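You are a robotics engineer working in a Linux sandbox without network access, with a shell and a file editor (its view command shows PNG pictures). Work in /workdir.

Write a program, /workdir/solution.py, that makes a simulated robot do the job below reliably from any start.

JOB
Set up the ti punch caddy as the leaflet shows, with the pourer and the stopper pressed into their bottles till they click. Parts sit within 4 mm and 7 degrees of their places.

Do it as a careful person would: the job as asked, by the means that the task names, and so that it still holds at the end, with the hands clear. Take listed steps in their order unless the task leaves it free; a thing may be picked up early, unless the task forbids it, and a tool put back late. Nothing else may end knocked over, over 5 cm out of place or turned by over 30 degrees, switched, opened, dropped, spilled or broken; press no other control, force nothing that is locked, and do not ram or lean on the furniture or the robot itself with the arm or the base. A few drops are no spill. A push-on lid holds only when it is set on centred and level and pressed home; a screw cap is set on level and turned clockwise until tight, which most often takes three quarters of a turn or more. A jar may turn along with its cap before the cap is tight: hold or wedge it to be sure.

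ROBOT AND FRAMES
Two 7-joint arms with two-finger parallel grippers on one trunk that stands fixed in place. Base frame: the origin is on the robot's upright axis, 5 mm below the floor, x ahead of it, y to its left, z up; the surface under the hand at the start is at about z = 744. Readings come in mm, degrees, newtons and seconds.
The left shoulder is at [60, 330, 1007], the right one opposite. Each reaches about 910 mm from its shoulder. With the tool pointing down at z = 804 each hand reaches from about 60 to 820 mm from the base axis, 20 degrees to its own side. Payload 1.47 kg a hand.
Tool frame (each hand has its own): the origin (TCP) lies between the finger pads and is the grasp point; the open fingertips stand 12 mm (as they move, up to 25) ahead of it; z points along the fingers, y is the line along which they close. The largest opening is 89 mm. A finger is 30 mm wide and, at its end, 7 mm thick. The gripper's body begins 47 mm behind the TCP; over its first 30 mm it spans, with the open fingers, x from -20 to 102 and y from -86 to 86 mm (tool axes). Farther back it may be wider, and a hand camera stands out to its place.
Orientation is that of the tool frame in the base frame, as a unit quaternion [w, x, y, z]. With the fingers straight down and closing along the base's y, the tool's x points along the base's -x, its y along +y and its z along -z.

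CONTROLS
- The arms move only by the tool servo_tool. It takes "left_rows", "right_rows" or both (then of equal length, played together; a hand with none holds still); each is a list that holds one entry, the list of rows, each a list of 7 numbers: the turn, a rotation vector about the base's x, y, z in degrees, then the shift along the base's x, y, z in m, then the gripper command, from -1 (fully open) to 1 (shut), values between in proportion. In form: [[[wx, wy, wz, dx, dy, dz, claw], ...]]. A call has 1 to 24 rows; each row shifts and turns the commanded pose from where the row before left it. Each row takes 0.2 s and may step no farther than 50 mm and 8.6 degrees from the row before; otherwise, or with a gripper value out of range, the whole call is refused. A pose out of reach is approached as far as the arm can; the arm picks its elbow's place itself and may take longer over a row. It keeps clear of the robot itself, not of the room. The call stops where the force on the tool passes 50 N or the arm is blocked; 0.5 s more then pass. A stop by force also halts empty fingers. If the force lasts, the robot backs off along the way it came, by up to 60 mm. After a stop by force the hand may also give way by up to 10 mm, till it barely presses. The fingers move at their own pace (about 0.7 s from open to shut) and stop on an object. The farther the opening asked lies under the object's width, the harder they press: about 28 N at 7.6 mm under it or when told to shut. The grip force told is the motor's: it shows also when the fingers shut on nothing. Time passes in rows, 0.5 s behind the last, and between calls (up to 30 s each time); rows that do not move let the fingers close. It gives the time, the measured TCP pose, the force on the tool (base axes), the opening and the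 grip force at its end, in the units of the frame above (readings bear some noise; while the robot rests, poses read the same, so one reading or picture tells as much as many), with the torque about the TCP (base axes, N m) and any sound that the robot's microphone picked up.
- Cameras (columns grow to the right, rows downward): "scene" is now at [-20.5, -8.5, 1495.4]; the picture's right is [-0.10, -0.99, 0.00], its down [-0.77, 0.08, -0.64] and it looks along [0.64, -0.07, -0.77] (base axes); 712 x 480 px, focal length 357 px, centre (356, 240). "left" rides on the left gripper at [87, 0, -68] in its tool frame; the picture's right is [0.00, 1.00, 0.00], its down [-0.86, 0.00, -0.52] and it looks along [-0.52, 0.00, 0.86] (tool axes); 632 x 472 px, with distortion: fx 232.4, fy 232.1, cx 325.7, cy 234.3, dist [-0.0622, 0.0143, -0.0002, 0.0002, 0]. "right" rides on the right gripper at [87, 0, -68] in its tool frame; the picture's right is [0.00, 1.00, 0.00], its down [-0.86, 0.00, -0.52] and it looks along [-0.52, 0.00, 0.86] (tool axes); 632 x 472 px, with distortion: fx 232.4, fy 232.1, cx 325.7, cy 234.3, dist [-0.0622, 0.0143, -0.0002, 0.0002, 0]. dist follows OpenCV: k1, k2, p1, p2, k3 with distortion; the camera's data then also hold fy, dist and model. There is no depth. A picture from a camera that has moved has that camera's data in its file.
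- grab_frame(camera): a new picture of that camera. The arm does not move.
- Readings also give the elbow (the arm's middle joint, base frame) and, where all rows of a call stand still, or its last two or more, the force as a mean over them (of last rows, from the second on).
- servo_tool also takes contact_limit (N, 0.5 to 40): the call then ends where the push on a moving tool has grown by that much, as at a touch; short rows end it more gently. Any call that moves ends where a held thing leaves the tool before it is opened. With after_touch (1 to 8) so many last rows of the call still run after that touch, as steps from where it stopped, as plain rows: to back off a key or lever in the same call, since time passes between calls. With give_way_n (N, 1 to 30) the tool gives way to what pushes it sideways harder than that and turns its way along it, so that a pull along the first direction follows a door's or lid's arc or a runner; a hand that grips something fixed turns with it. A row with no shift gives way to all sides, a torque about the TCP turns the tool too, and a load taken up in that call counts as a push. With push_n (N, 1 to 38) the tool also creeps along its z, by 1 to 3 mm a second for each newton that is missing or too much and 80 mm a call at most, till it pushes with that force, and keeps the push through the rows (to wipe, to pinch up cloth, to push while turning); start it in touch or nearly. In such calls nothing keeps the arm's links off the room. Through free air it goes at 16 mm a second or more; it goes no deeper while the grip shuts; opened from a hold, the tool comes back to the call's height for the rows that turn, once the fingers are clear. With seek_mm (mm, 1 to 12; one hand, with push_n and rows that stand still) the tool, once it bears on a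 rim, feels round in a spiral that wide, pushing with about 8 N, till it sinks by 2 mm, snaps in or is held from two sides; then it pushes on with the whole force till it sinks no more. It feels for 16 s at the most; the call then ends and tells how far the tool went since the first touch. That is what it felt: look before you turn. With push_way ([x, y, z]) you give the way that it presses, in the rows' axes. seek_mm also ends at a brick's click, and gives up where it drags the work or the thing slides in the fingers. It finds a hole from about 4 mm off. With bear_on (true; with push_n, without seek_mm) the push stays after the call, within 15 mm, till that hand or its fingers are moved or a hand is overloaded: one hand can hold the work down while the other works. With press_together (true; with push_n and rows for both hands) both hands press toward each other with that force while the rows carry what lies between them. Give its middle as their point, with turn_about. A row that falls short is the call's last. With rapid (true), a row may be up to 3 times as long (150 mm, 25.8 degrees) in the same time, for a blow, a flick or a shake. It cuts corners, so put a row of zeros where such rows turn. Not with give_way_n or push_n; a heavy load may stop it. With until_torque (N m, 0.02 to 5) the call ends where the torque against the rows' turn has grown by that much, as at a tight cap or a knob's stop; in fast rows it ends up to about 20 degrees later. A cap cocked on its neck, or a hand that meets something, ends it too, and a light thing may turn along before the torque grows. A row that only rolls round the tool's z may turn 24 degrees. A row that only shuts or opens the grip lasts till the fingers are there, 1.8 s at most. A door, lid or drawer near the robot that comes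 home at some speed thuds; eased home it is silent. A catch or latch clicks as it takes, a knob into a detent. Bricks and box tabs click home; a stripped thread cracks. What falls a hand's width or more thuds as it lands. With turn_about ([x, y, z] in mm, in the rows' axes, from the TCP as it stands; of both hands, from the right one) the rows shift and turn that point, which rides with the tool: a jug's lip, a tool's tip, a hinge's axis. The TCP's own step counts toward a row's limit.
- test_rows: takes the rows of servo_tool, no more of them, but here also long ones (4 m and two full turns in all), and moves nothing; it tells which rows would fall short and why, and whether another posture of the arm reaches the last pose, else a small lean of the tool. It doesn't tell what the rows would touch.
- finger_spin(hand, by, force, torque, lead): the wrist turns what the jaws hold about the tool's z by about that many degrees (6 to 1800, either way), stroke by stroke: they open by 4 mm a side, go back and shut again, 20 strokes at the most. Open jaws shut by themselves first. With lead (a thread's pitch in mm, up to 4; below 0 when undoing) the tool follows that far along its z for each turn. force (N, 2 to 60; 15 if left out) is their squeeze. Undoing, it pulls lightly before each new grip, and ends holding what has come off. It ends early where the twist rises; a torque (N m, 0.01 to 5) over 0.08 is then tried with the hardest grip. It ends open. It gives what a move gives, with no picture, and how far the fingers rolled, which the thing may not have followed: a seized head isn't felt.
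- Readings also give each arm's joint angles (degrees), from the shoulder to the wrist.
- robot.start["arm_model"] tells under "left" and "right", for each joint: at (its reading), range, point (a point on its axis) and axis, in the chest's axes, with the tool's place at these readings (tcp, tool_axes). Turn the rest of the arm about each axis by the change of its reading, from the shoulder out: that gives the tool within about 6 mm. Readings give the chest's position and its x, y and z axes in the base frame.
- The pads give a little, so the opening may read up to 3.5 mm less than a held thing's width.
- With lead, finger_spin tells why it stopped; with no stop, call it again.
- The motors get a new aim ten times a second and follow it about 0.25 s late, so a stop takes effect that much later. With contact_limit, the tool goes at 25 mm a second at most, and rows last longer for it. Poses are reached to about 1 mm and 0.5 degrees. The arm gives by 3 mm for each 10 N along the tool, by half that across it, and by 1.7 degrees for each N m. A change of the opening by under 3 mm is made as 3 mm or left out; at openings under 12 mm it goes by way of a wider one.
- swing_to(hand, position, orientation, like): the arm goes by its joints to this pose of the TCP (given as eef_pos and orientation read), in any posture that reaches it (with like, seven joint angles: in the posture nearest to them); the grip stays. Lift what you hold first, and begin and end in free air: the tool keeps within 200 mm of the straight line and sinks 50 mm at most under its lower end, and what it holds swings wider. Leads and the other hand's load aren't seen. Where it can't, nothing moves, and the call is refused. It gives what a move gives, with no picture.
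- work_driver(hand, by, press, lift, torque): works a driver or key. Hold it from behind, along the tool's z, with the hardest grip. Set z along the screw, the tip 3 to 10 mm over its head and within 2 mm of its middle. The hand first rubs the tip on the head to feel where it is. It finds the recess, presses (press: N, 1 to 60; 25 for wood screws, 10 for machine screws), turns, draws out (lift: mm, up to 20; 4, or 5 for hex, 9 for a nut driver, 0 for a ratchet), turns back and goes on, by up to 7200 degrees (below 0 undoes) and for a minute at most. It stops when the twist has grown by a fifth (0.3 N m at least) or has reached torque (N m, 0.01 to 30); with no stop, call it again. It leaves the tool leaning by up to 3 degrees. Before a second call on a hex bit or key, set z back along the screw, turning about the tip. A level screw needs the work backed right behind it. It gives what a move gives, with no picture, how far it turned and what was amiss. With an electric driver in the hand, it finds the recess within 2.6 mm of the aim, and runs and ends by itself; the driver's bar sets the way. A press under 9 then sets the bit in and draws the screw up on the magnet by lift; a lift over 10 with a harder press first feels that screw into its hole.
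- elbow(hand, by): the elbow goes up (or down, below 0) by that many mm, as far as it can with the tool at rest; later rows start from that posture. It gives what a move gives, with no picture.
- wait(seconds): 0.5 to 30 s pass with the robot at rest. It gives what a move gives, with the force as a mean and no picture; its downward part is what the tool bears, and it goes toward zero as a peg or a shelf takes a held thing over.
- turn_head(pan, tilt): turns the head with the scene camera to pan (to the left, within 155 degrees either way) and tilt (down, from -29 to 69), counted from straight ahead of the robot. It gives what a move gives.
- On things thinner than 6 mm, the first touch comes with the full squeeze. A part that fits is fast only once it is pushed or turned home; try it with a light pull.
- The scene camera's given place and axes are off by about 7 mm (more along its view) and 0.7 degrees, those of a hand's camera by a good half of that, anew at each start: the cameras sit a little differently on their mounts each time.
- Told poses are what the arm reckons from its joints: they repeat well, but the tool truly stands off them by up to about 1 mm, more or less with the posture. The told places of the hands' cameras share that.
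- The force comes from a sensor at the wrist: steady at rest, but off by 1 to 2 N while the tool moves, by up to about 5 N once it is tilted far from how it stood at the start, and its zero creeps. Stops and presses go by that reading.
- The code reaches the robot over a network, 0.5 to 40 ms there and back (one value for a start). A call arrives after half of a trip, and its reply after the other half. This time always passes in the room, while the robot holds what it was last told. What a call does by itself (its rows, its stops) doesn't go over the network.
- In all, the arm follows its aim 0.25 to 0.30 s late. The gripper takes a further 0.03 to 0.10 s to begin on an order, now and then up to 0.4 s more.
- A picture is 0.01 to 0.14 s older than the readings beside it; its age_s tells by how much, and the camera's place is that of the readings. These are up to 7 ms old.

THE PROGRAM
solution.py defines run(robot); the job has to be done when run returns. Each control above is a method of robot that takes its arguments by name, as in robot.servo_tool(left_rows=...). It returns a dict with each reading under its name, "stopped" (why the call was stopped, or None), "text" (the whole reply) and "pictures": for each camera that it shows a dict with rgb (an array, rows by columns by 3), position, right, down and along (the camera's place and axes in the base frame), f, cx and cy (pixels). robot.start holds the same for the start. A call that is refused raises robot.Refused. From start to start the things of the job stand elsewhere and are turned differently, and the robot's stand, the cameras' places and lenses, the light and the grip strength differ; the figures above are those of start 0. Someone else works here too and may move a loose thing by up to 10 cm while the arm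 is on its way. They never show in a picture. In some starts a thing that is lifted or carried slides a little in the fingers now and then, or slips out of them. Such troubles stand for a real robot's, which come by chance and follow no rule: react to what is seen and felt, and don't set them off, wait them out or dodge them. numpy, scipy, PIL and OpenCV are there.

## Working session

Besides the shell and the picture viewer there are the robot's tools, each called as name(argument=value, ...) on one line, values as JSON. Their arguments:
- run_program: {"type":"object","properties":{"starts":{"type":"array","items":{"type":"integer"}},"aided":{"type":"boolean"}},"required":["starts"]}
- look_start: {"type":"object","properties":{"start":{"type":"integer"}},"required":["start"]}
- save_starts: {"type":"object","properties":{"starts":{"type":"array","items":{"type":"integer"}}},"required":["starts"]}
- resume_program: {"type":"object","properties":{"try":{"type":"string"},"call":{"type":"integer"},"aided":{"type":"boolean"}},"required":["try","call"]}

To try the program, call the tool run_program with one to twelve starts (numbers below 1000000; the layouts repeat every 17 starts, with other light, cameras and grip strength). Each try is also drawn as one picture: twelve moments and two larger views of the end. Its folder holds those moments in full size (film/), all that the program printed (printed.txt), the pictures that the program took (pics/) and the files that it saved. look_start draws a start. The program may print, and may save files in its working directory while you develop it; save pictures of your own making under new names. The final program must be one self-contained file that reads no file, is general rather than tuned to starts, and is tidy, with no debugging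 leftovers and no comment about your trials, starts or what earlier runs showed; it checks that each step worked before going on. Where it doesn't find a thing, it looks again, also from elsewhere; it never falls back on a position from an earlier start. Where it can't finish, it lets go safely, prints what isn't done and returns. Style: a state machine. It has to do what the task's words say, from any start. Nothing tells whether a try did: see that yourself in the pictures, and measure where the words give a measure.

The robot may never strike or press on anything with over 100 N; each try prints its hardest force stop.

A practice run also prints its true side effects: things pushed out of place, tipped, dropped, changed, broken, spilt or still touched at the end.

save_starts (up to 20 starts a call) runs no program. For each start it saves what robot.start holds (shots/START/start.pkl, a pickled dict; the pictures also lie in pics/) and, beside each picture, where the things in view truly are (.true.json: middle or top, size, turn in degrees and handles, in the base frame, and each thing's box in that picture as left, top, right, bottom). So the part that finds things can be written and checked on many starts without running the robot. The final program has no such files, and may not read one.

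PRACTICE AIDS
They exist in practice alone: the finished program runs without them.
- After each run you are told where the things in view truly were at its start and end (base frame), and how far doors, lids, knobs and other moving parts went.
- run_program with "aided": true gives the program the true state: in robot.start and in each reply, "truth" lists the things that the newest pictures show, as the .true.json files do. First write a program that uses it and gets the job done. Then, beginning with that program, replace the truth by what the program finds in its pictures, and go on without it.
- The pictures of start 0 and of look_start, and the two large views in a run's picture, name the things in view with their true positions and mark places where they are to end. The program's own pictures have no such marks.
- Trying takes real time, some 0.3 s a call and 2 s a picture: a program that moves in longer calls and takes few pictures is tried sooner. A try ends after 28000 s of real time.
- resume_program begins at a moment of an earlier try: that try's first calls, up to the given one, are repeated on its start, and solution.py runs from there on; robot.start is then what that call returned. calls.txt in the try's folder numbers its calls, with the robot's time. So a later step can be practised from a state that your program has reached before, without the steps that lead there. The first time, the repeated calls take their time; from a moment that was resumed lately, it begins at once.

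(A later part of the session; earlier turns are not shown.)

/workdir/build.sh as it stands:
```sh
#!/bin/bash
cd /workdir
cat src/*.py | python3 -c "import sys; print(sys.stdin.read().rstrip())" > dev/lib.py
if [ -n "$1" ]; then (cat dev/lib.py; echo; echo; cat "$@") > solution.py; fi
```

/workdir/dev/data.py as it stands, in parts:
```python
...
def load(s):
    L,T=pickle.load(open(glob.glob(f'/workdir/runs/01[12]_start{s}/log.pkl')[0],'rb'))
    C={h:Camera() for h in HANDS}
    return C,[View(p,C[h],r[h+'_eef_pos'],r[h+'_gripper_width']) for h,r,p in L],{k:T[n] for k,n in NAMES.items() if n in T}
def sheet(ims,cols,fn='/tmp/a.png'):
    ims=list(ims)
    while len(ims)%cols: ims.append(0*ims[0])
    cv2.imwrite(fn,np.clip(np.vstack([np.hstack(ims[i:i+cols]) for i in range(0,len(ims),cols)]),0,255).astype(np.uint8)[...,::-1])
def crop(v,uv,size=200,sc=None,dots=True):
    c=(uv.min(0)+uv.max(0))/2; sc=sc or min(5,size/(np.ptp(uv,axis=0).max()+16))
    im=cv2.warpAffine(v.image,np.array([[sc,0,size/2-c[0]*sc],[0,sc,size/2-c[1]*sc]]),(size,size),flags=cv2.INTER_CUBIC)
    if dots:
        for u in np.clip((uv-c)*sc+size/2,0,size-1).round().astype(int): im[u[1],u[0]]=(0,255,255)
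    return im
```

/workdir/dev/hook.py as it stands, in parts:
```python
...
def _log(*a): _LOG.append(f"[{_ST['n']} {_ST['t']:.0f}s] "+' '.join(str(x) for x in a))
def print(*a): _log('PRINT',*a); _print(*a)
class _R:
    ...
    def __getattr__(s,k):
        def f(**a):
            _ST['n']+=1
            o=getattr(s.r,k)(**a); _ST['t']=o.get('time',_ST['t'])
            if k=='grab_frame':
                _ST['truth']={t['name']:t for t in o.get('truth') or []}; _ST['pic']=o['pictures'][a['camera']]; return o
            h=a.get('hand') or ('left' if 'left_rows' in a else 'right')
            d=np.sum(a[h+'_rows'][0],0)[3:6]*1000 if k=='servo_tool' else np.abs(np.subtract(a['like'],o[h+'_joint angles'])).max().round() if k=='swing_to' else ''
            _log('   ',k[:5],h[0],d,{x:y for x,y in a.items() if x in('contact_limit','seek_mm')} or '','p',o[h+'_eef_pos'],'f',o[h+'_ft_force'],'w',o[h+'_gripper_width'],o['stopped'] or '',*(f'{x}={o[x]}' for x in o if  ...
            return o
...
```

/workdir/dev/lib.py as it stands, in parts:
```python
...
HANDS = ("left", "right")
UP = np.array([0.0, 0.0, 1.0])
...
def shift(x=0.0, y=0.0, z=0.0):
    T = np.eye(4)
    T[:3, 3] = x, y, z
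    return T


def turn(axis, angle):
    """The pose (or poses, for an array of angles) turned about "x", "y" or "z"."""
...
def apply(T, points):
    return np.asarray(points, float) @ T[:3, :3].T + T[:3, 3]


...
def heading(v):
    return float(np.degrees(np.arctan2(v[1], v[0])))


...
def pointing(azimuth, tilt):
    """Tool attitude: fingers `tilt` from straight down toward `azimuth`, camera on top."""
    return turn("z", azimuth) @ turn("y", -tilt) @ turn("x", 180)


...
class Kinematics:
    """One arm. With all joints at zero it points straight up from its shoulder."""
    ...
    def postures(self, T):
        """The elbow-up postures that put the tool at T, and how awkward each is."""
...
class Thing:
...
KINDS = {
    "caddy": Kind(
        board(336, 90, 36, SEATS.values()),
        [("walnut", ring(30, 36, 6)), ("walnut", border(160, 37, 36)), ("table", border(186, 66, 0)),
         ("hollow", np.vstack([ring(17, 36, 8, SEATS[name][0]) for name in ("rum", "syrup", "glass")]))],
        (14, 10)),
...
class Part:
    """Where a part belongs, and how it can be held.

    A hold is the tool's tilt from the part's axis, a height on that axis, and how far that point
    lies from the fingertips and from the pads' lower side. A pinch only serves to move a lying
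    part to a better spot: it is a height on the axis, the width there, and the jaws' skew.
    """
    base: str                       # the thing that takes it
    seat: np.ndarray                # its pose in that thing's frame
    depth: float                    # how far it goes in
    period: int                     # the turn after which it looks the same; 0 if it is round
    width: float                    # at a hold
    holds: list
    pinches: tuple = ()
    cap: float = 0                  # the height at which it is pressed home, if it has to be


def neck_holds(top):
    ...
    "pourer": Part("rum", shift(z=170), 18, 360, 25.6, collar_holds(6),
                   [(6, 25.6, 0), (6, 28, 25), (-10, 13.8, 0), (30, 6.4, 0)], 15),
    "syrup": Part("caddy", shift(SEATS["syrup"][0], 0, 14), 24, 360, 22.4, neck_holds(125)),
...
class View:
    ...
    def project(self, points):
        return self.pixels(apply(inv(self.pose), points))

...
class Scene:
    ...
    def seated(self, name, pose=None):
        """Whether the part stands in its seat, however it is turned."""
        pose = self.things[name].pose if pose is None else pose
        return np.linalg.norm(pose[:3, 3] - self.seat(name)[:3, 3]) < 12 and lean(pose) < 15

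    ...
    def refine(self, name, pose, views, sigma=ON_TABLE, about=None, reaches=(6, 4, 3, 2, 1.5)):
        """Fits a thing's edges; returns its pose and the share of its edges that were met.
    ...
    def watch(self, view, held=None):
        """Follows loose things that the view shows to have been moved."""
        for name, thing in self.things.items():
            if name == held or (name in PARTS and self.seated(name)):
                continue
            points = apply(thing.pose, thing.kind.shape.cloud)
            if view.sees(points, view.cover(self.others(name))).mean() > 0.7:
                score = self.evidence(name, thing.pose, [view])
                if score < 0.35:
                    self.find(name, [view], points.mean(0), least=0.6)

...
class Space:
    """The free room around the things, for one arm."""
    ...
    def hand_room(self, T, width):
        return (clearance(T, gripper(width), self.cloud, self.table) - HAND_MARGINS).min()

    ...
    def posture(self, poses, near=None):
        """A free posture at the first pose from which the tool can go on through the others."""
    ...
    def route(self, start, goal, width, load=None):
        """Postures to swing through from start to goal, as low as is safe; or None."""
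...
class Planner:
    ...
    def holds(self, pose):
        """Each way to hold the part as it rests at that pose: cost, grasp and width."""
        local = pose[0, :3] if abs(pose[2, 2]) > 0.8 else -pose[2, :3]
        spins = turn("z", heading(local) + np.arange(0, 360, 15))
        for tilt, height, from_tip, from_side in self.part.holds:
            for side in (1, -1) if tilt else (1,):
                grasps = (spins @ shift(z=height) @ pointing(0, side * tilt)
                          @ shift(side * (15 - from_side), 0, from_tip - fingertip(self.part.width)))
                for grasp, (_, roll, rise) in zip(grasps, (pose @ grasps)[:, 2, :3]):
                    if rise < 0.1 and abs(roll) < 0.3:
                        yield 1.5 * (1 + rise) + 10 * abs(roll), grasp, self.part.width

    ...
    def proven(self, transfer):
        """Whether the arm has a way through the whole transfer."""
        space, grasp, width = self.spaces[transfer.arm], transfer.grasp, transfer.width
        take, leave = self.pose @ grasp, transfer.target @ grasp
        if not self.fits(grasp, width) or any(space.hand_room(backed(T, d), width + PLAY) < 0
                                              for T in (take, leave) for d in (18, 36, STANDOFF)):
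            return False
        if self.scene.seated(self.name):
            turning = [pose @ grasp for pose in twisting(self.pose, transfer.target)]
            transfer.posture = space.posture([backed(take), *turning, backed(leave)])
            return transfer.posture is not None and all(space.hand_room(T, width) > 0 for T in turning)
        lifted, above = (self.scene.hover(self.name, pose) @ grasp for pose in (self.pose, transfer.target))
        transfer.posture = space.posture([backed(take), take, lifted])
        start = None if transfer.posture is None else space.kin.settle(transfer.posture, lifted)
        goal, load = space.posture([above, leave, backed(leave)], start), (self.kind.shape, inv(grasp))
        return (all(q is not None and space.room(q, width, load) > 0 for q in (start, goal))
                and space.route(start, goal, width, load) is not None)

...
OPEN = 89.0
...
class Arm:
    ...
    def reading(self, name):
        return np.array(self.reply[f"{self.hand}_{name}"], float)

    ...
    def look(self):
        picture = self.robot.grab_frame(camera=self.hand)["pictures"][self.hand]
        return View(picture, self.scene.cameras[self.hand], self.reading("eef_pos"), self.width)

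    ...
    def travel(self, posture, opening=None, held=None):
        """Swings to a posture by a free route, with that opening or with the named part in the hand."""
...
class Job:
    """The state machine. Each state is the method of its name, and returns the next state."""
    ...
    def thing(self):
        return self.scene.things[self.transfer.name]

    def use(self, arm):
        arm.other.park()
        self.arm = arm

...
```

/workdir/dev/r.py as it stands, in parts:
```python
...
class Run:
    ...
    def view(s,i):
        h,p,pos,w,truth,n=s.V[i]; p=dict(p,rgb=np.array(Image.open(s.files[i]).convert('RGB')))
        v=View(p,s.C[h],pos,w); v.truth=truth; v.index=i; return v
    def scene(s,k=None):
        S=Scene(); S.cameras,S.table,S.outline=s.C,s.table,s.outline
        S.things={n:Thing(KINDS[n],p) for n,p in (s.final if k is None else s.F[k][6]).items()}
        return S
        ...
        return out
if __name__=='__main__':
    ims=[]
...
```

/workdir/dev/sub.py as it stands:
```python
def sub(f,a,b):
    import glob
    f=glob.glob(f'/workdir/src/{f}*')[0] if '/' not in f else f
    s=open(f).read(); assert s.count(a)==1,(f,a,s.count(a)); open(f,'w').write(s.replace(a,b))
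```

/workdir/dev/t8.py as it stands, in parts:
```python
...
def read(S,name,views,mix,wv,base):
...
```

View /tmp/a.png

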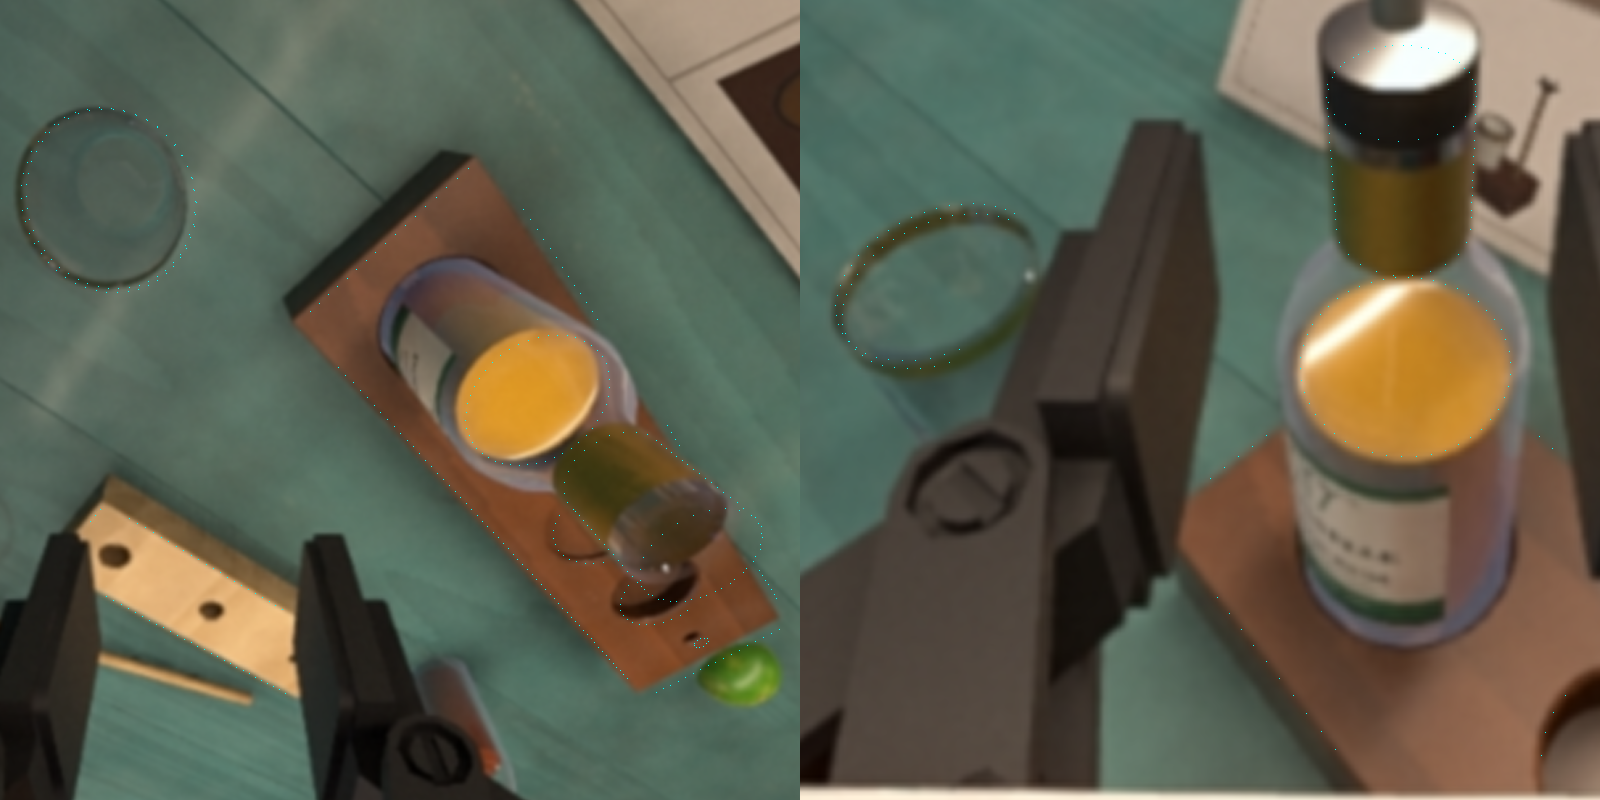

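```bash
cd /workdir/dev && python3 - <<'E'
from sub import sub
sub('70','''        picture = self.robot.grab_frame''','''        self.reply = self.robot.wait(seconds=0.5)
        picture = self.robot.grab_frame''')
sub('35','''    cap: float = 0                  # the height at which it is pressed home, if it has to be
''','''    cap: float = 0                  # the height at which it is pressed home, if it has to be
    twists: tuple = ()              # its holds once it is seated, where those differ
''')
sub('35','''(-10, 13.8, 0), (30, 6.4, 0)], 15),''','''(-10, 13.8, 0), (30, 6.4, 0)], 15,
                   [(0, 6, 3.5, 15), (15, 6, 3, 10), (30, 7, 4, 8), (45, 7, 4, 6), (90, 6, 9, 3.5)]),''')
sub('60','''        for tilt, height, from_tip, from_side in self.part.holds:''','''        seated = self.scene.seated(self.name, pose)
        for tilt, height, from_tip, from_side in seated and self.part.twists or self.part.holds:''')
sub('60','''            return transfer.posture is not None and all(space.hand_room(T, width) > 0 for T in turning)''','''            return transfer.posture is not None and all(space.hand_room(T, width + 5) > 0 for T in turning)''')
sub('50','''                if score < 0.35:
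                    self.find''','''                if score < 0.35 and self.refine(name, thing.pose, [view])[1] < 0.6:
                    self.find''')
sub('/workdir/dev/hook.py',"""            h=a.get('hand')""","""            if k=='wait' and 'heard' not in o: return o
            h=a.get('hand')""")
E
cd .. && ./build.sh dev/hook.py
```

```text
(no output)
```

run_program(starts=[6,9], aided=true)

```text
start 6: the program ran to its end; ended at 297 s after 230 calls; force stops 0; side effects: punch syrup is still touched; picture: runs/015_start6/film.png
truly, at the start (base frame, mm): punch caddy middle [637.0, 8.0, 762.0], turned -90.0 degrees; small rum bottle middle [770.0, 56.0, 828.0], turned -57.0 degrees; small syrup bottle middle [641.0, -301.0, 805.0], turned -129.0 degrees; serving lime middle [719.0, -318.0, 755.0], turned -92.0 degrees; small punch glass middle [756.0, 297.0, 778.0], turned 176.0 degrees; forked swizzle stick middle [756.0, -170.0, 751.0], turned -70.0 degrees; rum pourer middle [454.0, -74.0, 755.0], turned -123.0 degrees; syrup stopper middle [471.0, -178.0, 755.0], turned 143.0 degrees; drying block middle [543.0, 0.0, 758.0], turned -89.0 degrees
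truly, at the end (base frame, mm): punch caddy middle [637.0, 8.0, 762.0], turned -90.0 degrees; small rum bottle middle [637.0, 130.0, 842.0], turned -92.0 degrees; small syrup bottle middle [642.0, 59.0, 843.0], turned -92.0 degrees; serving lime middle [719.0, -318.0, 755.0], turned -92.0 degrees; small punch glass middle [756.0, 297.0, 778.0], turned 176.0 degrees; forked swizzle stick middle [756.0, -170.0, 751.0], turned -70.0 degrees; rum pourer middle [637.0, 131.0, 948.0], turned -97.0 degrees; syrup stopper middle [471.0, -178.0, 755.0], turned 143.0 degrees; drying block middle [543.0, 0.0, 758.0], turned -89.0 degrees; leaflet middle [967.0, -19.0, 875.0], turned -89.0 degrees
lower: the syrup does not go in
Not done: syrup, stopper, lime, glass, stick.
time 297 calls 230 pics 44 cpu 17

start 9: the program ran to its end; ended at 90 s after 69 calls; force stops 0; side effects: punch pourer is still touched; picture: runs/015_start9/film.png
truly, at the start (base frame, mm): punch caddy middle [759.0, -75.0, 762.0], turned -97.0 degrees; small rum bottle middle [533.0, 249.0, 828.0], turned -156.0 degrees; small syrup bottle middle [606.0, -160.0, 805.0], turned -64.0 degrees; serving lime middle [738.0, -334.0, 755.0], turned -150.0 degrees; small punch glass middle [732.0, 183.0, 778.0], turned -179.0 degrees; forked swizzle stick middle [495.0, 23.0, 752.0], turned 100.0 degrees; rum pourer middle [676.0, 251.0, 755.0], turned 105.0 degrees; syrup stopper middle [613.0, 232.0, 755.0], turned 78.0 degrees; drying block middle [582.0, 19.0, 758.0], turned -90.0 degrees
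truly, at the end (base frame, mm): punch caddy middle [759.0, -75.0, 762.0], turned -97.0 degrees; small rum bottle middle [775.0, 46.0, 842.0], turned -99.0 degrees; small syrup bottle middle [606.0, -160.0, 805.0], turned -64.0 degrees; serving lime middle [738.0, -334.0, 755.0], turned -150.0 degrees; small punch glass middle [732.0, 183.0, 778.0], turned -179.0 degrees; forked swizzle stick middle [495.0, 23.0, 752.0], turned 100.0 degrees; rum pourer middle [761.0, 76.0, 980.0], turned 137.0 degrees; syrup stopper middle [613.0, 232.0, 755.0], turned 78.0 degrees; drying block middle [582.0, 19.0, 758.0], turned -90.0 degrees; leaflet middle [988.0, 39.0, 876.0], turned -89.0 degrees
carry: it found no way there; nothing moved
Not done: pourer, syrup, stopper, lime, glass, stick.
time 90 calls 69 pics 15 cpu 10
```

```bash
cd /workdir && cat > L <<'E'
#!/bin/bash
# L start from-regex [lines]
f=$(ls -d runs/*_start$1 | tail -1)/log.txt
sed -n "/$2/,\$p" $f | sed -e 's/stopped in row [0-9]* ([a-z]* hand): the force on the tool changed by as much as was asked.*got/TOUCH/' -e 's/; the commanded pose is now the measured one//' -e 's/stopped in row [0-9]* ([a-z]* hand)://' -e "s/{'contact_limit': \(.*\)}/c\1/" -e 's/  */ /g' -e 's/,//g' -e 's/TRUE-err/E/' | head -${3:-60}
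E
chmod +x L; ./L 6 'PLAN pourer' 220 | grep -v swing; ./L 9 'PLAN pourer'
```

```text
[66 84s] PLAN pourer
[66 84s] plan pourer right cost 3.3 w 25.6 -33/0 > 107/-90 [472.2 -85.1 754.2] [636.5 128.6 927.1]
[66 84s] REACH pourer
[68 89s] servo r [0. 0. 0.] p [420.0 -380.3 1109.9] f [-1.2 1.0 -0.1] w 41.5 
[71 93s] fit 23 pourer [16] d [-0.8 -0.2 -0.1 -0. -0. -1.4] met 0.76 ev 0.88 E [-0.2 1.4 -1.9] yaw -1 tilt 90/90
[71 93s] GRASP pourer
[72 94s] servo r [ -0.3 -0.2 -20.1] p [461.2 -77.9 804.5] f [0.1 0.1 0.4] w 41.5 
[73 96s] servo r [ -0.5 -0.1 -35.1] c4 p [459.9 -77.8 768.8] f [-0.1 0.2 0.2] w 41.5 
[74 98s] servo r [0. 0. 0.] p [460.2 -77.7 769.8] f [0.0 -0.3 2.2] w 25.6 
[74 98s] CARRY pourer
[75 99s] servo r [ 0. 0. 49.] p [459.9 -77.8 818.6] f [0.1 -0.2 -0.1] w 25.6 
[77 100s] fit 24 pourer [17] d [-1.3 0.9 -2. 0.7 1. 0.3] met 0.72 ev 0.73 E [-1.8 2.1 -2.6] yaw 1 tilt 89/90
[79 104s] LOWER pourer
[81 105s] fit 25 pourer [18] d [-0.2 -0.4 -0.2 -0.2 -1. -0. ] met 0.63 ev 0.76 E [-0.7 2.3 1.8] yaw -1 tilt 1/2
[81 105s] fit 26 rum [18] d [ 0.7 0.3 1. -0. 0. 0. ] met 0.54 ev 0.13 E [ 0.4 -0.7 1.1] yaw -1 tilt 0/0
[82 106s] servo r [ 0.9 0.6 -4.2] p [642.8 112.8 967.5] f [0.9 0.0 0.4] w 25.6 
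[83 107s] servo r [-0.3 0.1 -2.1] p [641.7 112.7 964.9] f [1.4 0.4 0.6] w 25.6 
[84 108s] servo r [ 0.8 0.2 -22. ] c3 p [642.6 113.0 958.3] f [1.8 0.4 1.3] w 25.6 TOUCH
[85 113s] servo r [0. 0. 0.] {'seek_mm': 4} p [641.2 115.7 941.7] f [1.6 0.6 1.5] w 25.6 it sank and bears again or is held from two sides the right tool went since the first touch=[-1.3 2.9 -16.8]
[85 113s] RELEASE pourer
[86 114s] servo r [0. 0. 0.] p [641.2 115.8 941.7] f [1.4 0.0 0.6] w 41.2 
[87 115s] servo r [ 4.5 -14.3 0.1] p [646.3 101.5 941.3] f [0.9 0.3 1.0] w 41.2 
[88 116s] servo r [ 12. -38.2 0.3] p [658.1 63.3 941.9] f [1.4 0.2 0.6] w 41.2 
[88 116s] INSPECT pourer
[94 122s] fit 27 caddy [19 20] d [ 0.3 0.9 0. -0. -0. 0.1] met 0.94 ev 0.71 E [ 0.6 0.7 -1.2] yaw 0 tilt 0/0
[94 122s] fit 28 pourer [19 20] d [ 0.1 0.1 -1.2 -0.1 -0.1 4. ] met 0.76 ev 0.59 E [ 0.4 1. -1.4] yaw 4 tilt 0/0
[94 122s] PLAN pourer
[94 122s] plan pourer right cost 0.1 w 25.6 30/15 > 41/15 [637.3 130. 926.9] [637.3 129.8 928.1]
[94 122s] REACH pourer
[98 126s] fit 29 pourer [21] d [-1.1 0.1 -1.1 -0. 0.2 -8.3] met 0.70 ev 0.09 E [-0.4 1.1 -2.5] yaw -4 tilt 0/0
[98 126s] PLAN pourer
[98 126s] plan pourer right cost 0.1 w 25.6 30/15 > 49/15 [636.3 130.1 925.8] [637.3 129.8 928.1]
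[98 126s] REACH pourer
[101 128s] fit 30 pourer [22] d [-0.1 0.1 -0.7 -0.1 0.1 2. ] met 0.69 ev 0.10 E [-0.5 1.2 -3.3] yaw -2 tilt 0/0
[101 128s] GRASP pourer
[102 130s] servo r [ 5.1 2.3 -20.2] p [628.4 124.5 987.3] f [-0.4 0.8 0.6] w 41.2 
[103 132s] servo r [ 7.2 5.3 -34.3] c4 p [635.7 130.0 952.4] f [-0.5 0.4 0.6] w 41.2 
[104 133s] servo r [0. 0. 0.] p [635.8 129.9 952.6] f [-0.2 0.4 0.6] w 25.9 
[104 133s] TWIST pourer
[105 135s] servo r [ 0.1 -0.1 0. ] p [635.8 129.8 952.6] f [0.2 0.0 0.7] w 25.9 
[105 135s] RELEASE pourer
[106 136s] servo r [0. 0. 0.] p [635.4 130.1 952.4] f [-0.2 0.3 0.0] w 41.5 
[107 137s] servo r [-2.6 -2.9 14.5] p [632.9 126.6 967.2] f [-0.3 0.1 0.2] w 41.5 
[108 138s] servo r [-6.9 -7.8 38.6] p [625.9 119.3 1005.0] f [0.1 0.7 -0.4] w 41.5 
[108 138s] INSPECT pourer
[114 144s] fit 31 caddy [23 24] d [ 0.9 0.9 0. -0. 0. 0. ] met 0.90 ev 0.70 E [ 1.5 1.6 -1.2] yaw 0 tilt 0/0
[114 144s] fit 32 pourer [23 24] d [-1.5 0.3 -0.7 -0. 0.1 4.8] met 0.75 ev 0.16 E [-0.5 1.1 -0.9] yaw 3 tilt 0/0
[114 144s] PLAN pourer
[114 144s] plan pourer right cost 0.1 w 25.6 46/15 > 41/15 [636.6 131.1 927.4] [638.1 130.8 928.1]
[114 144s] REACH pourer
[118 149s] fit 33 pourer [25] d [ 0.1 0.5 -0.2 -0. 0.1 1.5] met 0.61 ev 0.09 E [-0.4 1.7 -1.1] yaw 5 tilt 0/0
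[118 149s] GRASP pourer
[119 150s] servo r [ 3.9 3.9 -20. ] p [630.3 123.7 988.6] f [-0.2 0.4 0.1] w 41.5 
[120 152s] servo r [ 5.9 7.4 -33.5] c4 p [636.6 131.2 954.7] f [-0.5 0.1 0.5] w 41.5 
[121 153s] servo r [0. 0. 0.] p [636.6 131.1 954.6] f [-0.1 -0.2 0.4] w 25.9 
[121 153s] TWIST pourer
[122 155s] servo r [-0.1 0. 0. ] p [636.8 130.7 955.4] f [0.0 0.6 0.1] w 25.9 
[122 155s] RELEASE pourer
[123 156s] servo r [0. 0. 0.] p [636.6 131.6 955.5] f [-0.5 0.5 0.0] w 41.5 
[124 157s] servo r [-3. -2.6 14.5] p [633.1 128.4 969.7] f [0.0 0.8 0.2] w 41.5 
[125 158s] servo r [-7.8 -6.8 38.6] p [625.7 121.6 1007.4] f [-0.2 0.5 -0.1] w 41.5 
[125 158s] INSPECT pourer
[130 162s] fit 34 caddy [26 27] d [ 0.3 -1.5 0. -0. 0. -0. ] met 0.83 ev 0.73 E [ 1.8 0.2 -1.2] yaw 0 tilt 0/0
[130 162s] fit 35 pourer [26 27] d [-1.7 1.8 -0.5 -0.1 -0.1 -8.2] met 0.82 ev 0.17 E [-0.2 1.2 -0.7] yaw -1 tilt 0/0
[130 162s] PLAN pourer
[130 162s] plan pourer right cost 0.1 w 25.6 30/15 > 39/15 [636.7 131.1 927.6] [638.4 129.3 928.1]
[130 162s] REACH pourer
[133 166s] fit 36 pourer [28] d [ 0. -0.1 -1.5 -0.2 0.1 0.5] met 0.67 ev 0.09 E [-0.2 1.2 -2.2] yaw -1 tilt 0/0
[133 166s] GRASP pourer
[134 167s] servo r [ 5.1 2.8 -20.5] p [628.1 126.3 987.2] f [-0.6 0.5 0.1] w 41.5 
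[135 170s] servo r [ 8. 4.4 -33.1] c4 p [636.3 131.1 954.0] f [-0.2 0.7 -0.1] w 41.5 
[136 171s] servo r [0. 0. 0.] p [636.5 130.8 954.2] f [0.0 0.4 0.0] w 25.6 
[136 171s] TWIST pourer
[137 172s] servo r [ 0. -0. -0.] p [636.7 130.7 955.2] f [-0.6 -0.3 0.6] w 25.6 
[137 172s] RELEASE pourer
[138 174s] servo r [0. 0. 0.] p [636.1 131.0 954.7] f [-0.5 0.7 0.1] w 41.5 
[139 175s] servo r [-3.1 -2.4 14.5] p [633.1 128.5 968.5] f [-0.1 0.6 -0.1] w 41.5 
[140 176s] servo r [-8.4 -6.4 38.6] p [624.8 122.3 1007.5] f [-0.6 0.8 0.0] w 41.5 
[140 176s] INSPECT pourer
[146 182s] fit 37 caddy [29 30] d [-0.2 1.5 0. -0. -0. 0. ] met 0.91 ev 0.69 E [ 1.6 1.6 -1.2] yaw 0 tilt 0/0
[146 182s] fit 38 pourer [29 30] d [-1.1 0.4 -0.5 -0. 0.1 4.3] met 0.69 ev 0.16 E [-0. 1.2 -0.7] yaw 2 tilt 0/0
[146 182s] PLAN pourer
[146 182s] plan pourer right cost 0.1 w 25.6 46/15 > 41/15 [637.1 131.2 927.6] [638.1 130.8 928.1]
[146 182s] REACH pourer
[150 186s] fit 39 pourer [31] d [-0.1 0.2 -0.4 0. 0.1 3.6] met 0.64 ev 0.09 E [-0.2 1.4 -1.1] yaw 6 tilt 0/0
[150 186s] GRASP pourer
[151 187s] servo r [ 4.1 3.3 -19.9] p [630.3 123.3 988.5] f [-0.7 0.7 0.1] w 41.5 
[152 190s] servo r [ 6.2 7.5 -33.4] c4 p [636.6 131.1 955.0] f [-0.3 0.2 0.2] w 41.5 
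[153 191s] servo r [0. 0. 0.] p [636.8 130.8 955.2] f [-0.2 -0.2 0.2] w 25.9 
[153 191s] TWIST pourer
[154 192s] servo r [-0.1 0. 0. ] p [637.0 130.7 955.1] f [-0.2 0.3 0.4] w 25.9 
[154 192s] RELEASE pourer
[155 194s] servo r [0. 0. 0.] p [636.9 130.7 955.1] f [-0.7 0.3 0.3] w 41.5 
[156 195s] servo r [-2.9 -2.6 14.5] p [633.8 128.4 969.4] f [-0.6 0.5 0.3] w 41.5 
[157 196s] servo r [-7.8 -6.9 38.6] p [625.8 121.0 1008.1] f [-0.5 0.3 -0.5] w 41.5 
[157 196s] INSPECT pourer
[162 200s] fit 40 caddy [32 33] d [-0.6 0.4 0. -0. -0. -0. ] met 0.90 ev 0.79 E [ 0.9 2. -1.2] yaw 0 tilt 0/0
[162 200s] fit 41 pourer [32 33] d [-1.4 0. -1. -0. -0.1 -5.8] met 0.73 ev 0.17 E [-0.8 1.3 -1.2] yaw -2 tilt 0/0
[162 200s] PLAN pourer
[162 200s] plan pourer right cost 0.1 w 25.6 45/15 > 51/15 [636.1 131.3 927.1] [637.5 131.2 928.1]
[162 200s] REACH pourer
[165 204s] fit 42 pourer [34] d [ 0.5 0.2 -0.7 0. -0. 6.6] met 0.65 ev 0.09 E [-0.4 1.4 -1.9] yaw 5 tilt 0/0
[165 204s] GRASP pourer
[166 205s] servo r [ 5. 2.8 -19.9] p [630.2 123.4 988.6] f [-0.2 0.3 0.5] w 41.5 
[167 207s] servo r [ 5.9 7.4 -34.3] c4 p [636.6 130.6 953.5] f [-0.6 0.4 0.0] w 41.5 
[168 209s] servo r [0. 0. 0.] p [636.7 130.6 953.6] f [-0.7 0.4 0.4] w 25.6 
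[168 209s] TWIST pourer
[169 210s] servo r [-0. -0. 0.] p [636.6 130.7 953.7] f [-0.2 0.3 0.0] w 25.6 
[169 210s] RELEASE pourer
[170 211s] servo r [0. 0. 0.] p [636.5 130.7 953.6] f [0.0 0.1 0.2] w 41.5 
[171 212s] servo r [-2.5 -3. 14.5] p [634.0 127.2 968.6] f [-0.5 0.1 0.1] w 41.5 
[172 213s] servo r [-6.7 -8.1 38.6] p [627.4 119.1 1006.7] f [-0.6 0.7 0.1] w 41.5 
[172 213s] INSPECT pourer
[178 219s] fit 43 caddy [35 36] d [ 0.6 -0. 0. -0. 0. 0. ] met 0.90 ev 0.70 E [ 1.5 2. -1.2] yaw 0 tilt 0/0
[178 219s] fit 44 pourer [35 36] d [-2.1 -0.8 -1.4 0.1 0.1 -4.1] met 0.75 ev 0.24 E [-0.9 0.3 -1.6] yaw 1 tilt 0/0
[178 219s] PLAN pourer
[178 219s] plan pourer right cost 0.1 w 25.6 46/15 > 49/15 [636. 130.3 926.7] [638.1 131.2 928.1]
[178 219s] REACH pourer
[182 223s] fit 45 pourer [37] d [-0. 0.5 -0.8 -0.1 0.1 4.7] met 0.85 ev 0.10 E [-1. 0.8 -2.4] yaw 6 tilt 0/0
[182 223s] GRASP pourer
[183 224s] servo r [ 4.8 4.4 -20.5] p [629.9 123.0 987.2] f [-0.2 0.6 -0.1] w 41.5 
[184 227s] servo r [ 5.7 7.1 -33.4] c4 p [635.5 130.9 953.9] f [-0.6 0.2 0.3] w 41.5 
[185 228s] servo r [0. 0. 0.] p [635.6 130.8 953.9] f [-0.2 -0.3 0.2] w 25.6 
[185 228s] TWIST pourer
[186 229s] servo r [0. 0. 0.] p [635.6 130.7 954.4] f [-0.4 -0.1 0.3] w 25.6 
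[186 229s] RELEASE pourer
[187 230s] servo r [0. 0. 0.] p [635.6 130.7 954.4] f [-0.6 0.2 0.3] w 41.5 
[188 231s] servo r [-2.5 -3. 14.5] p [633.1 127.9 968.7] f [-0.2 0.7 0.2] w 41.5 
[189 233s] servo r [-6.7 -8. 38.6] p [626.2 119.6 1006.9] f [-0.8 -0.3 0.4] w 41.5 
[189 233s] INSPECT pourer
[195 238s] fit 46 caddy [38 39] d [-0.1 -0.9 0. 0. 0. -0. ] met 0.85 ev 0.71 E [ 1.4 1.1 -1.2] yaw 0 tilt 0/0
[195 238s] fit 47 pourer [38 39] d [-1.4 0.4 -2. -0.1 0. -2.5] met 0.81 ev 0.18 E [-0.3 0.7 -2.2] yaw 5 tilt 0/0
[195 238s] PRESS pourer
[197 242s] servo l [0. 0. 0.] p [420.5 379.9 1110.2] f [0.2 0.0 0.2] w 12.0 
[200 246s] fit 48 pourer [40] d [-0.5 -0.6 -0.2 0. 0. -2.6] met 0.71 ev 0.17 E [-0.7 0.1 -2.4] yaw 2 tilt 0/0
[201 249s] servo l [ -1. 0.2 -58.2] c6 p [636.1 131.1 967.3] f [-0.1 -0.3 -0.6] w 12.0 
[202 250s] servo l [ 0. 0. -2.5] p [636.3 130.3 966.8] f [-0.1 -0.7 1.6] w 12.0 
[203 250s] servo l [ 0. 0. -2.5] p [636.8 130.1 966.6] f [-1.0 0.0 4.8] w 12.4 
[204 251s] servo l [ 0. 0. -2.5] p [636.8 130.0 966.4] f [-0.6 0.0 7.0] w 12.4 
[205 252s] servo l [ 0. 0. -2.5] p [637.3 129.8 966.2] f [-1.7 0.5 10.8] w 12.4 
[206 252s] servo l [ 0. 0. -2.5] p [637.7 129.8 966.2] f [-2.4 0.3 13.3] w 12.4 
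[207 253s] servo l [ 0. 0. -2.5] p [637.6 129.7 966.0] f [-2.8 0.5 17.0] w 12.8 
[208 254s] servo l [ 0. 0. -2.5] p [637.4 129.6 965.1] f [-2.9 0.7 18.7] w 12.8 heard=snap
[209 255s] servo l [0. 0. 9.4] p [636.9 130.0 965.2] f [-1.1 -0.4 7.3] w 12.4 
[210 256s] servo l [-0.7 0. 3.2] p [636.3 129.9 965.3] f [1.0 -0.4 4.4] w 12.8 
[211 258s] servo l [-0.1 0.1 60.1] p [635.4 130.4 1022.2] f [0.2 -0.4 -0.6] w 12.0 
[211 258s] CHOOSE pourer
[211 258s] PLAN syrup
[211 258s] plan syrup right cost 0.0 w 22.4 15/0 > 53/0 [ 642.6 -300.4 741.5] [638.3 56.3 755.8]
[211 258s] REACH syrup
[213 262s] servo r [0. 0. 0.] p [419.6 -380.3 1109.7] f [-1.4 1.1 -0.2] w 38.4 
[216 265s] fit 49 syrup [41] d [ 1.5 -0. -0. 0. 0. 0. ] met 0.60 ev 0.32 E [ 3.1 0.6 -1. ] yaw 2 tilt 0/0
[216 265s] fit 50 syrup [41] d [ 1.3 0. -0.3 0. 0. 0. ] met 0.59 ev 0.32 E [ 2.9 0.6 -1.3] yaw 2 tilt 0/0
[216 265s] GRASP syrup
[217 266s] servo r [ 1.5 -0.3 -20.6] p [644.2 -300.2 901.8] f [-0.4 -0.4 0.4] w 38.4 
[218 269s] servo r [ -0.3 -0.2 -35.2] c4 p [643.8 -300.7 865.9] f [0.0 -0.1 0.3] w 38.4 
[219 270s] servo r [0. 0. 0.] p [643.8 -300.9 865.8] f [-0.2 -0.5 0.6] w 25.6 
[219 270s] CARRY syrup
[220 271s] servo r [ 0. 0. 14.] p [644.0 -300.4 880.7] f [-0.4 0.1 -2.2] w 25.6 
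[222 272s] fit 51 syrup [42] d [-9.2 -5.6 -3.9 -2.2 3.3 0. ] met 0.73 ev 0.38 E [-2.4 -2.1 -4.4] yaw 2 tilt 4/0
[222 272s] fit 52 stopper [42] d [-1. -0.6 -0. -0. -0. 1.3] met 0.87 ev 0.26 E [-0.3 0.1 -1.8] yaw -179 tilt 90/90
[224 275s] LOWER syrup
[226 276s] fit 53 syrup [43] d [ 0.3 -0.2 -0.7 0.3 -0.6 -0. ] met 0.81 ev 0.55 E [-1.1 -3. -5.7] yaw 2 tilt 0/4
[226 276s] fit 54 caddy [43] d [-1.3 -0.3 0.4 -0. -0. 0.3] met 0.93 ev 0.78 E [ 0.2 0.8 -0.8] yaw 0 tilt 0/0
[227 277s] servo r [-0.6 0.4 -6.6] p [639.1 57.9 915.6] f [-0.2 0.1 -1.6] w 25.6 
[228 278s] servo r [-0.1 0.1 -2.1] p [638.9 58.0 913.6] f [-0.1 0.3 -1.9] w 25.6 
[229 280s] servo r [ 0.1 0. -28.6] c3 p [639.2 58.4 903.1] f [-0.1 -0.4 -0.3] w 25.6 TOUCH
[230 297s] servo r [0. 0. 0.] {'seek_mm': 4} p [642.4 57.3 904.3] f [-1.2 1.1 1.9] w 25.2 the right tool went since the first touch=[3.3 -0.5 1.3]
[230 297s] PRINT lower: the syrup does not go in
[230 297s] RECOVER syrup
[230 297s] PRINT Not done: syrup stopper lime glass stick.
[230 297s] PRINT time 297 calls 230 pics 44 cpu 17
[54 71s] PLAN pourer
[54 71s] plan pourer left cost 7.7 w 25.6 15/0 > 10/90 [655.7 245.9 756.3] [774.9 46.6 929.3]
[54 71s] REACH pourer
[55 72s] servo l [0. 0. 0.] p [706.4 125.6 955.7] f [0.2 0.2 0.4] w 40.4 
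[56 74s] swing l 1.0 p [668.3 248.6 891.4] f [0.1 0.0 0.2] w 40.4 
[57 76s] swing l 1.0 p [668.8 249.8 826.6] f [0.0 0.0 0.5] w 40.4 
[59 77s] fit 17 pourer [13] d [ 0.5 0.6 0. 0. -0. 1.1] met 0.57 ev 0.68 E [1.3 1.2 0.4] yaw 2 tilt 90/90
[59 77s] GRASP pourer
[60 78s] servo l [0. 0. 0.] p [668.8 249.8 826.6] f [0.1 -0.1 0.5] w 33.2 
[61 79s] servo l [ -0.1 0.4 -19.9] p [668.5 249.7 806.9] f [0.2 0.2 0.3] w 33.2 
[62 82s] servo l [ 0.2 0.5 -35.2] c4 p [668.2 251.0 772.1] f [0.1 0.6 0.3] w 33.2 
[63 83s] servo l [0. 0. 0.] p [668.1 251.1 772.0] f [0.2 0.6 0.3] w 25.6 
[63 83s] CARRY pourer
[64 85s] servo l [ 0. 0. 49.] p [668.3 250.7 821.5] f [0.3 0.3 0.3] w 25.6 
[66 86s] fit 18 pourer [14] d [-1.6 0.5 -1.1 1. -2.8 -0.2] met 0.54 ev 0.72 E [-0.1 0.2 0.9] yaw 5 tilt 87/90
[67 88s] swing l 0.0 p [698.5 182.5 976.8] f [0.6 0.2 0.6] w 25.6 
[68 90s] swing l 1.0 p [743.6 77.3 975.7] f [0.7 -0.4 2.2] w 25.6 
[69 90s] PRINT carry: it found no way there; nothing moved
[69 90s] RECOVER pourer
[69 90s] PRINT Not done: pourer syrup stopper lime glass stick.
[69 90s] PRINT time 90 calls 69 pics 15 cpu 10
```

```bash
cd /workdir/dev && python3 r.py 6:49,51,53,28,29,32,33,35,39,48,26 && python3 - <<'E'
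from r import *
R=Run('9'); r=R.replies[0]; print(r['left_joint angles'],r['left_eef_pos'],r['left_orientation'])
D=pickle.load(open('../shots/9/start.pkl','rb')); K=Kinematics(D['arm_model']['left'],D['chest position'])
T=shift(774.9,46.6,929.3+32+6)@pointing(10,90)@shift(7,0,-15.4); Q,c=K.postures(T); print(Q[np.argsort(c)[:40:8]],np.sort(c)[:40:8],K.low,K.high)
E
```

```text
[25.2, 42.3, 7.2, 102.4, 33.8, -49.5, -14.4] [743.6, 77.3, 975.7] [0.083, 0.773, 0.022, 0.629]
[[  36.76   65.9     4.55   64.03   58.13  -61.8   -43.5 ]
 [  29.6    67.7    19.13   62.32   49.32  -67.    -49.5 ]
 [  22.77   71.51   35.2    60.44   38.85  -71.85  -57.  ]
 [  36.03   38.55   -4.87   92.86 -124.55   54.57  144.  ]
 [  18.48   39.54   17.83   94.21 -131.96   62.82  138.  ]] [0.29 0.41 0.81 1.84 1.94] [-175. -116. -175.   -3. -175.  -95. -175.] [175. 118. 175. 181. 175. 178. 175.]
```

View /tmp/a.png

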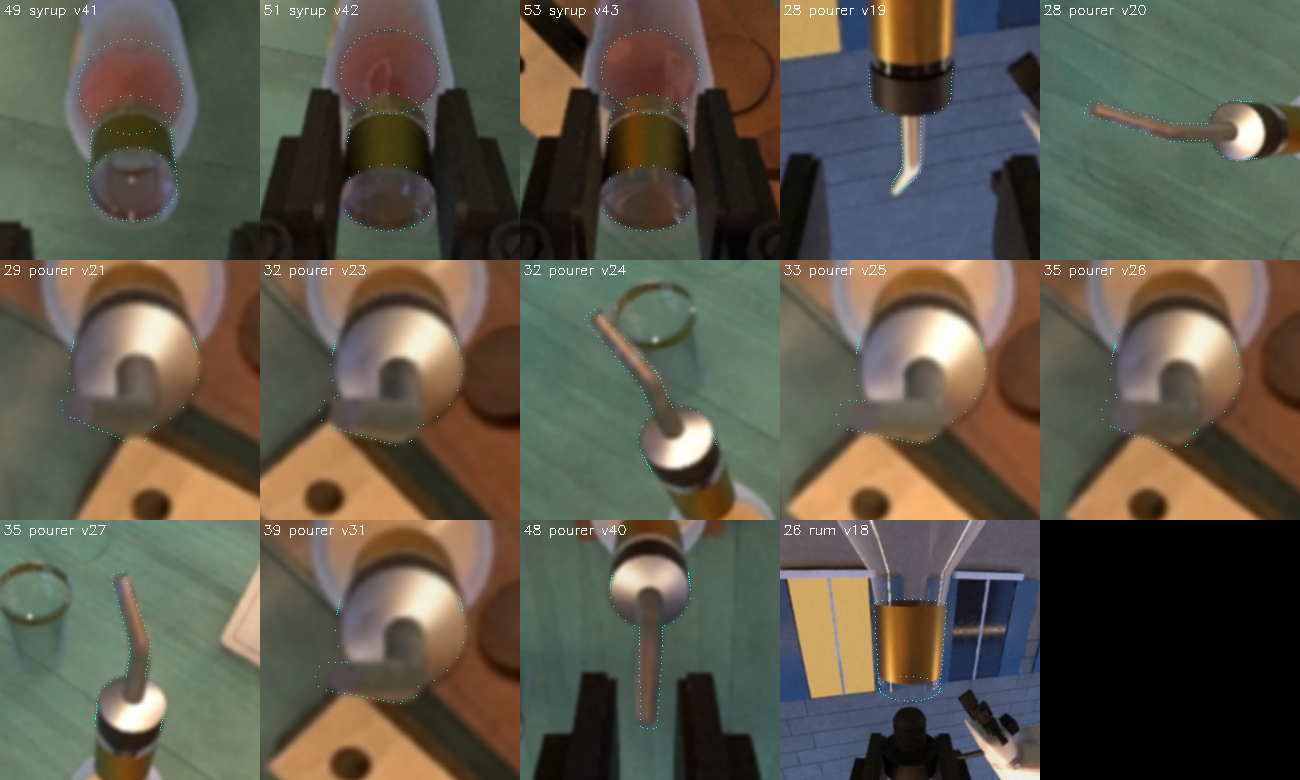

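```bash
cd /workdir/dev && python3 - <<'E'
from sub import sub
sub('70','''        self.opening = OPEN
        self.other = None
''','''        self.aim, self.opening = self.pose, OPEN        # as last commanded
        self.other = None
''')
sub('70','''            if self.reply["stopped"]:
                return False
        return True
''','''            if self.reply["stopped"]:
                self.aim = self.pose
                return False
        self.aim = reduce(nudged, steps, self.aim)
        return True
''')
sub('70','zip((self.pose, *poses), poses)','zip((self.aim, *poses), poses)')
sub('70','''like=posture.tolist())
''','''like=posture.tolist())
        self.aim = self.pose
''')
sub('10','cached_property, lru_cache','cached_property, lru_cache, reduce')
E
cat > mkresume.py <<'E'
# usage: mkresume.py tag fit body.py -> /tmp/res.py : restores the scene as it was after that fit
from r import *
import base64
R=Run(sys.argv[1]); k=int(sys.argv[2]); P=dict(R.F[k][6]); P[R.F[k][0]]=R.F[k][5][0]
D=pickle.load(open('/workdir/shots/6/start.pkl','rb'))
b=base64.b64encode(pickle.dumps((P,R.M,R.table,R.outline,D['arm_model']))).decode()
open('/tmp/res.py','w').write(f'''
import base64
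_P,_M,_TABLE,_OUT,_AM=_pk.loads(base64.b64decode("{b}"))
_run0=run
def _restore(job):
    S=job.scene; S.table,S.outline=_TABLE,_OUT; S.things={{n:Thing(KINDS[n],p) for n,p in _P.items()}}; job.calibrated=True
    for h in HANDS: S.cameras[h].mount=_M[h]
    for a in job.arms: a.opening=a.width if a.reading('gripper_force')<5 else max(a.width-10,0)
def run(robot):
    robot.start.setdefault('arm_model',_AM); _run0(robot)
'''+open(sys.argv[3]).read())
E
cat > x1.py <<'E'
def _go(job):
    _restore(job); S=job.scene; job.arm=job.arms[1]
    def shoot(arm,middle,eye):
        opts=[]
        for swerve,tilt in itertools.product(range(-100,101,25),(-20,0,20,40,60,80,100)):
            T=pointing(heading(eye-arm.kinematics.shoulder)+swerve,tilt); cam=T@S.cameras[arm.hand].mount; T[:3,3]=eye-cam[:3,3]
            x,y,z=(middle-eye)@cam[:3,:3]
            if abs(x)<.7*z and -.55*z<y<.1*z:
                Q,a=arm.kinematics.postures(T); opts.append(((a+np.abs(Q-arm.joints).max(1)/60).min(initial=np.inf),T))
        sp=Space(S,arm)
        for c,T in sorted(opts,key=lambda o:o[0]):
            if c<6 and sp.hand_room(T,40)>10:
                q=sp.posture([T])
                if q is not None and sp.route(arm.joints,q,40):
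                    try: arm.travel(q,40)
                    except Exception as e: print(repr(e),arm.joints,q); return False
                    arm.look(); return True
        return False
    todo=[('pourer',25,100,e,b) for e in(15,40) for b in range(0,360,30)]+[('syrup',95,120,e,b) for e in(15,50) for b in range(0,360,60)]
    todo+=[(n,z,d,e,b) for n,z,d in(('lime',10,110),('stopper',0,100),('glass',45,120),('stick',185,100)) for e,b in((35,0),(60,60),(35,120),(60,180),(35,240),(60,300))]
    for arm in job.arms[::-1]:
        job.use(arm)
        for t in list(todo):
            n,z,d,e,b=t; P=S.things[n].pose; m=apply(P,z*UP)
            if shoot(arm,m,m+apply(turn('z',b+heading(P[:,0]))@turn('y',-e),(d,0,0))): todo.remove(t); _log('SHOT',len(_VIEWS)-1,t)
    print(len(todo))
Job.run=_go
E
python3 mkresume.py 015_start6 28 x1.py && cd .. && ./build.sh dev/hook.py /tmp/res.py
```

```text
(no output)
```

resume_program(try="015_start6", call=94, aided=true)

```text
start 6: the program ran to its end; ended at 277 s after 129 calls; force stops 0; side effects: none; picture: runs/016_start6/film.png
truly, at the start (base frame, mm): punch caddy middle [637.0, 8.0, 762.0], turned -90.0 degrees; small rum bottle middle [770.0, 56.0, 828.0], turned -57.0 degrees; small syrup bottle middle [641.0, -301.0, 805.0], turned -129.0 degrees; serving lime middle [719.0, -318.0, 755.0], turned -92.0 degrees; small punch glass middle [756.0, 297.0, 778.0], turned 176.0 degrees; forked swizzle stick middle [756.0, -170.0, 751.0], turned -70.0 degrees; rum pourer middle [454.0, -74.0, 755.0], turned -123.0 degrees; syrup stopper middle [471.0, -178.0, 755.0], turned 143.0 degrees; drying block middle [543.0, 0.0, 758.0], turned -89.0 degrees
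truly, at the end (base frame, mm): punch caddy middle [637.0, 8.0, 762.0], turned -90.0 degrees; small rum bottle middle [637.0, 130.0, 842.0], turned -92.0 degrees; small syrup bottle middle [641.0, -301.0, 805.0], turned -129.0 degrees; serving lime middle [719.0, -318.0, 755.0], turned -92.0 degrees; small punch glass middle [756.0, 297.0, 778.0], turned 176.0 degrees; forked swizzle stick middle [756.0, -170.0, 751.0], turned -70.0 degrees; rum pourer middle [637.0, 130.0, 950.0], turned -105.0 degrees; syrup stopper middle [471.0, -178.0, 755.0], turned 143.0 degrees; drying block middle [543.0, 0.0, 758.0], turned -89.0 degrees; leaflet middle [967.0, -19.0, 875.0], turned -89.0 degrees
32
time 277 calls 129 pics 28 cpu 11
```

```bash
cd /workdir/dev && ls ../runs/016_start6/pics | grep png | tr '\n' ' '; grep SHOT ../runs/016_start6/log.txt | cut -d' ' -f4- | tr '\n' ' '; cat > e3.py <<'E'
from r import *
import re
R=Run('016_start6'); S=R.scene(); R.files=R.files[-len(R.V):]
SH=[(int(m[1]),eval(m[2])) for m in re.finditer(r'SHOT (\d+) (.*)',open(R.d+'/log.txt').read())]
if __name__=='__main__':
    ims=[]
    for i,t in SH:
        v=R.view(i); n=t[0]; c=KINDS[n].shape.cloud
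        if n=='stick': c=c[c[:,2]>160]
        if n=='pourer': c=np.vstack([c,[0,0,-40]])
        im=crop(v,v.project(apply(S.things[n].pose,c)),230,dots=False); cv2.putText(im,f'{i} {t[3:]}',(3,14),0,.45,(255,255,255)); ims.append(im)
    sheet(ims,7)
E
python3 e3.py
```

```text
114_right.png 118_right.png 123_right.png 129_right.png 138_right.png 142_right.png 148_right.png 153_right.png 159_right.png 163_right.png 168_right.png 172_right.png 180_right.png 186_right.png 191_right.png 194_right.png 200_right.png 204_right.png 212_left.png 215_left.png 219_left.png 222_left.png 227_left.png 234_left.png 237_left.png 242_left.png 248_left.png 252_left.png 258_left.png 0 ('pourer', 25, 100, 40, 0) 1 ('pourer', 25, 100, 40, 30) 2 ('pourer', 25, 100, 40, 270) 3 ('pourer', 25, 100, 40, 300) 4 ('pourer', 25, 100, 40, 330) 5 ('syrup', 95, 120, 50, 0) 6 ('syrup', 95, 120, 50, 60) 7 ('syrup', 95, 120, 50, 120) 8 ('syrup', 95, 120, 50, 180) 9 ('syrup', 95, 120, 50, 240) 10 ('syrup', 95, 120, 50, 300) 11 ('lime', 10, 110, 60, 60) 12 ('lime', 10, 110, 60, 300) 13 ('stopper', 0, 100, 60, 180) 14 ('stopper', 0, 100, 60, 300) 15 ('stick', 185, 100, 60, 180) 16 ('stick', 185, 100, 60, 300) 17 ('pourer', 25, 100, 40, 60) 18 ('pourer', 25, 100, 40, 90) 19 ('pourer', 25, 100, 40, 120) 20 ('pourer', 25, 100, 40, 150) 21 ('pourer', 25, 100, 40, 180) 22 ('pourer', 25, 100, 40, 210) 23 ('pourer', 25, 100, 40, 240) 24 ('stopper', 0, 100, 60, 60) 25 ('glass', 45, 120, 60, 60) 26 ('glass', 45, 120, 60, 180) 27 ('glass', 45, 120, 60, 300) 
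```

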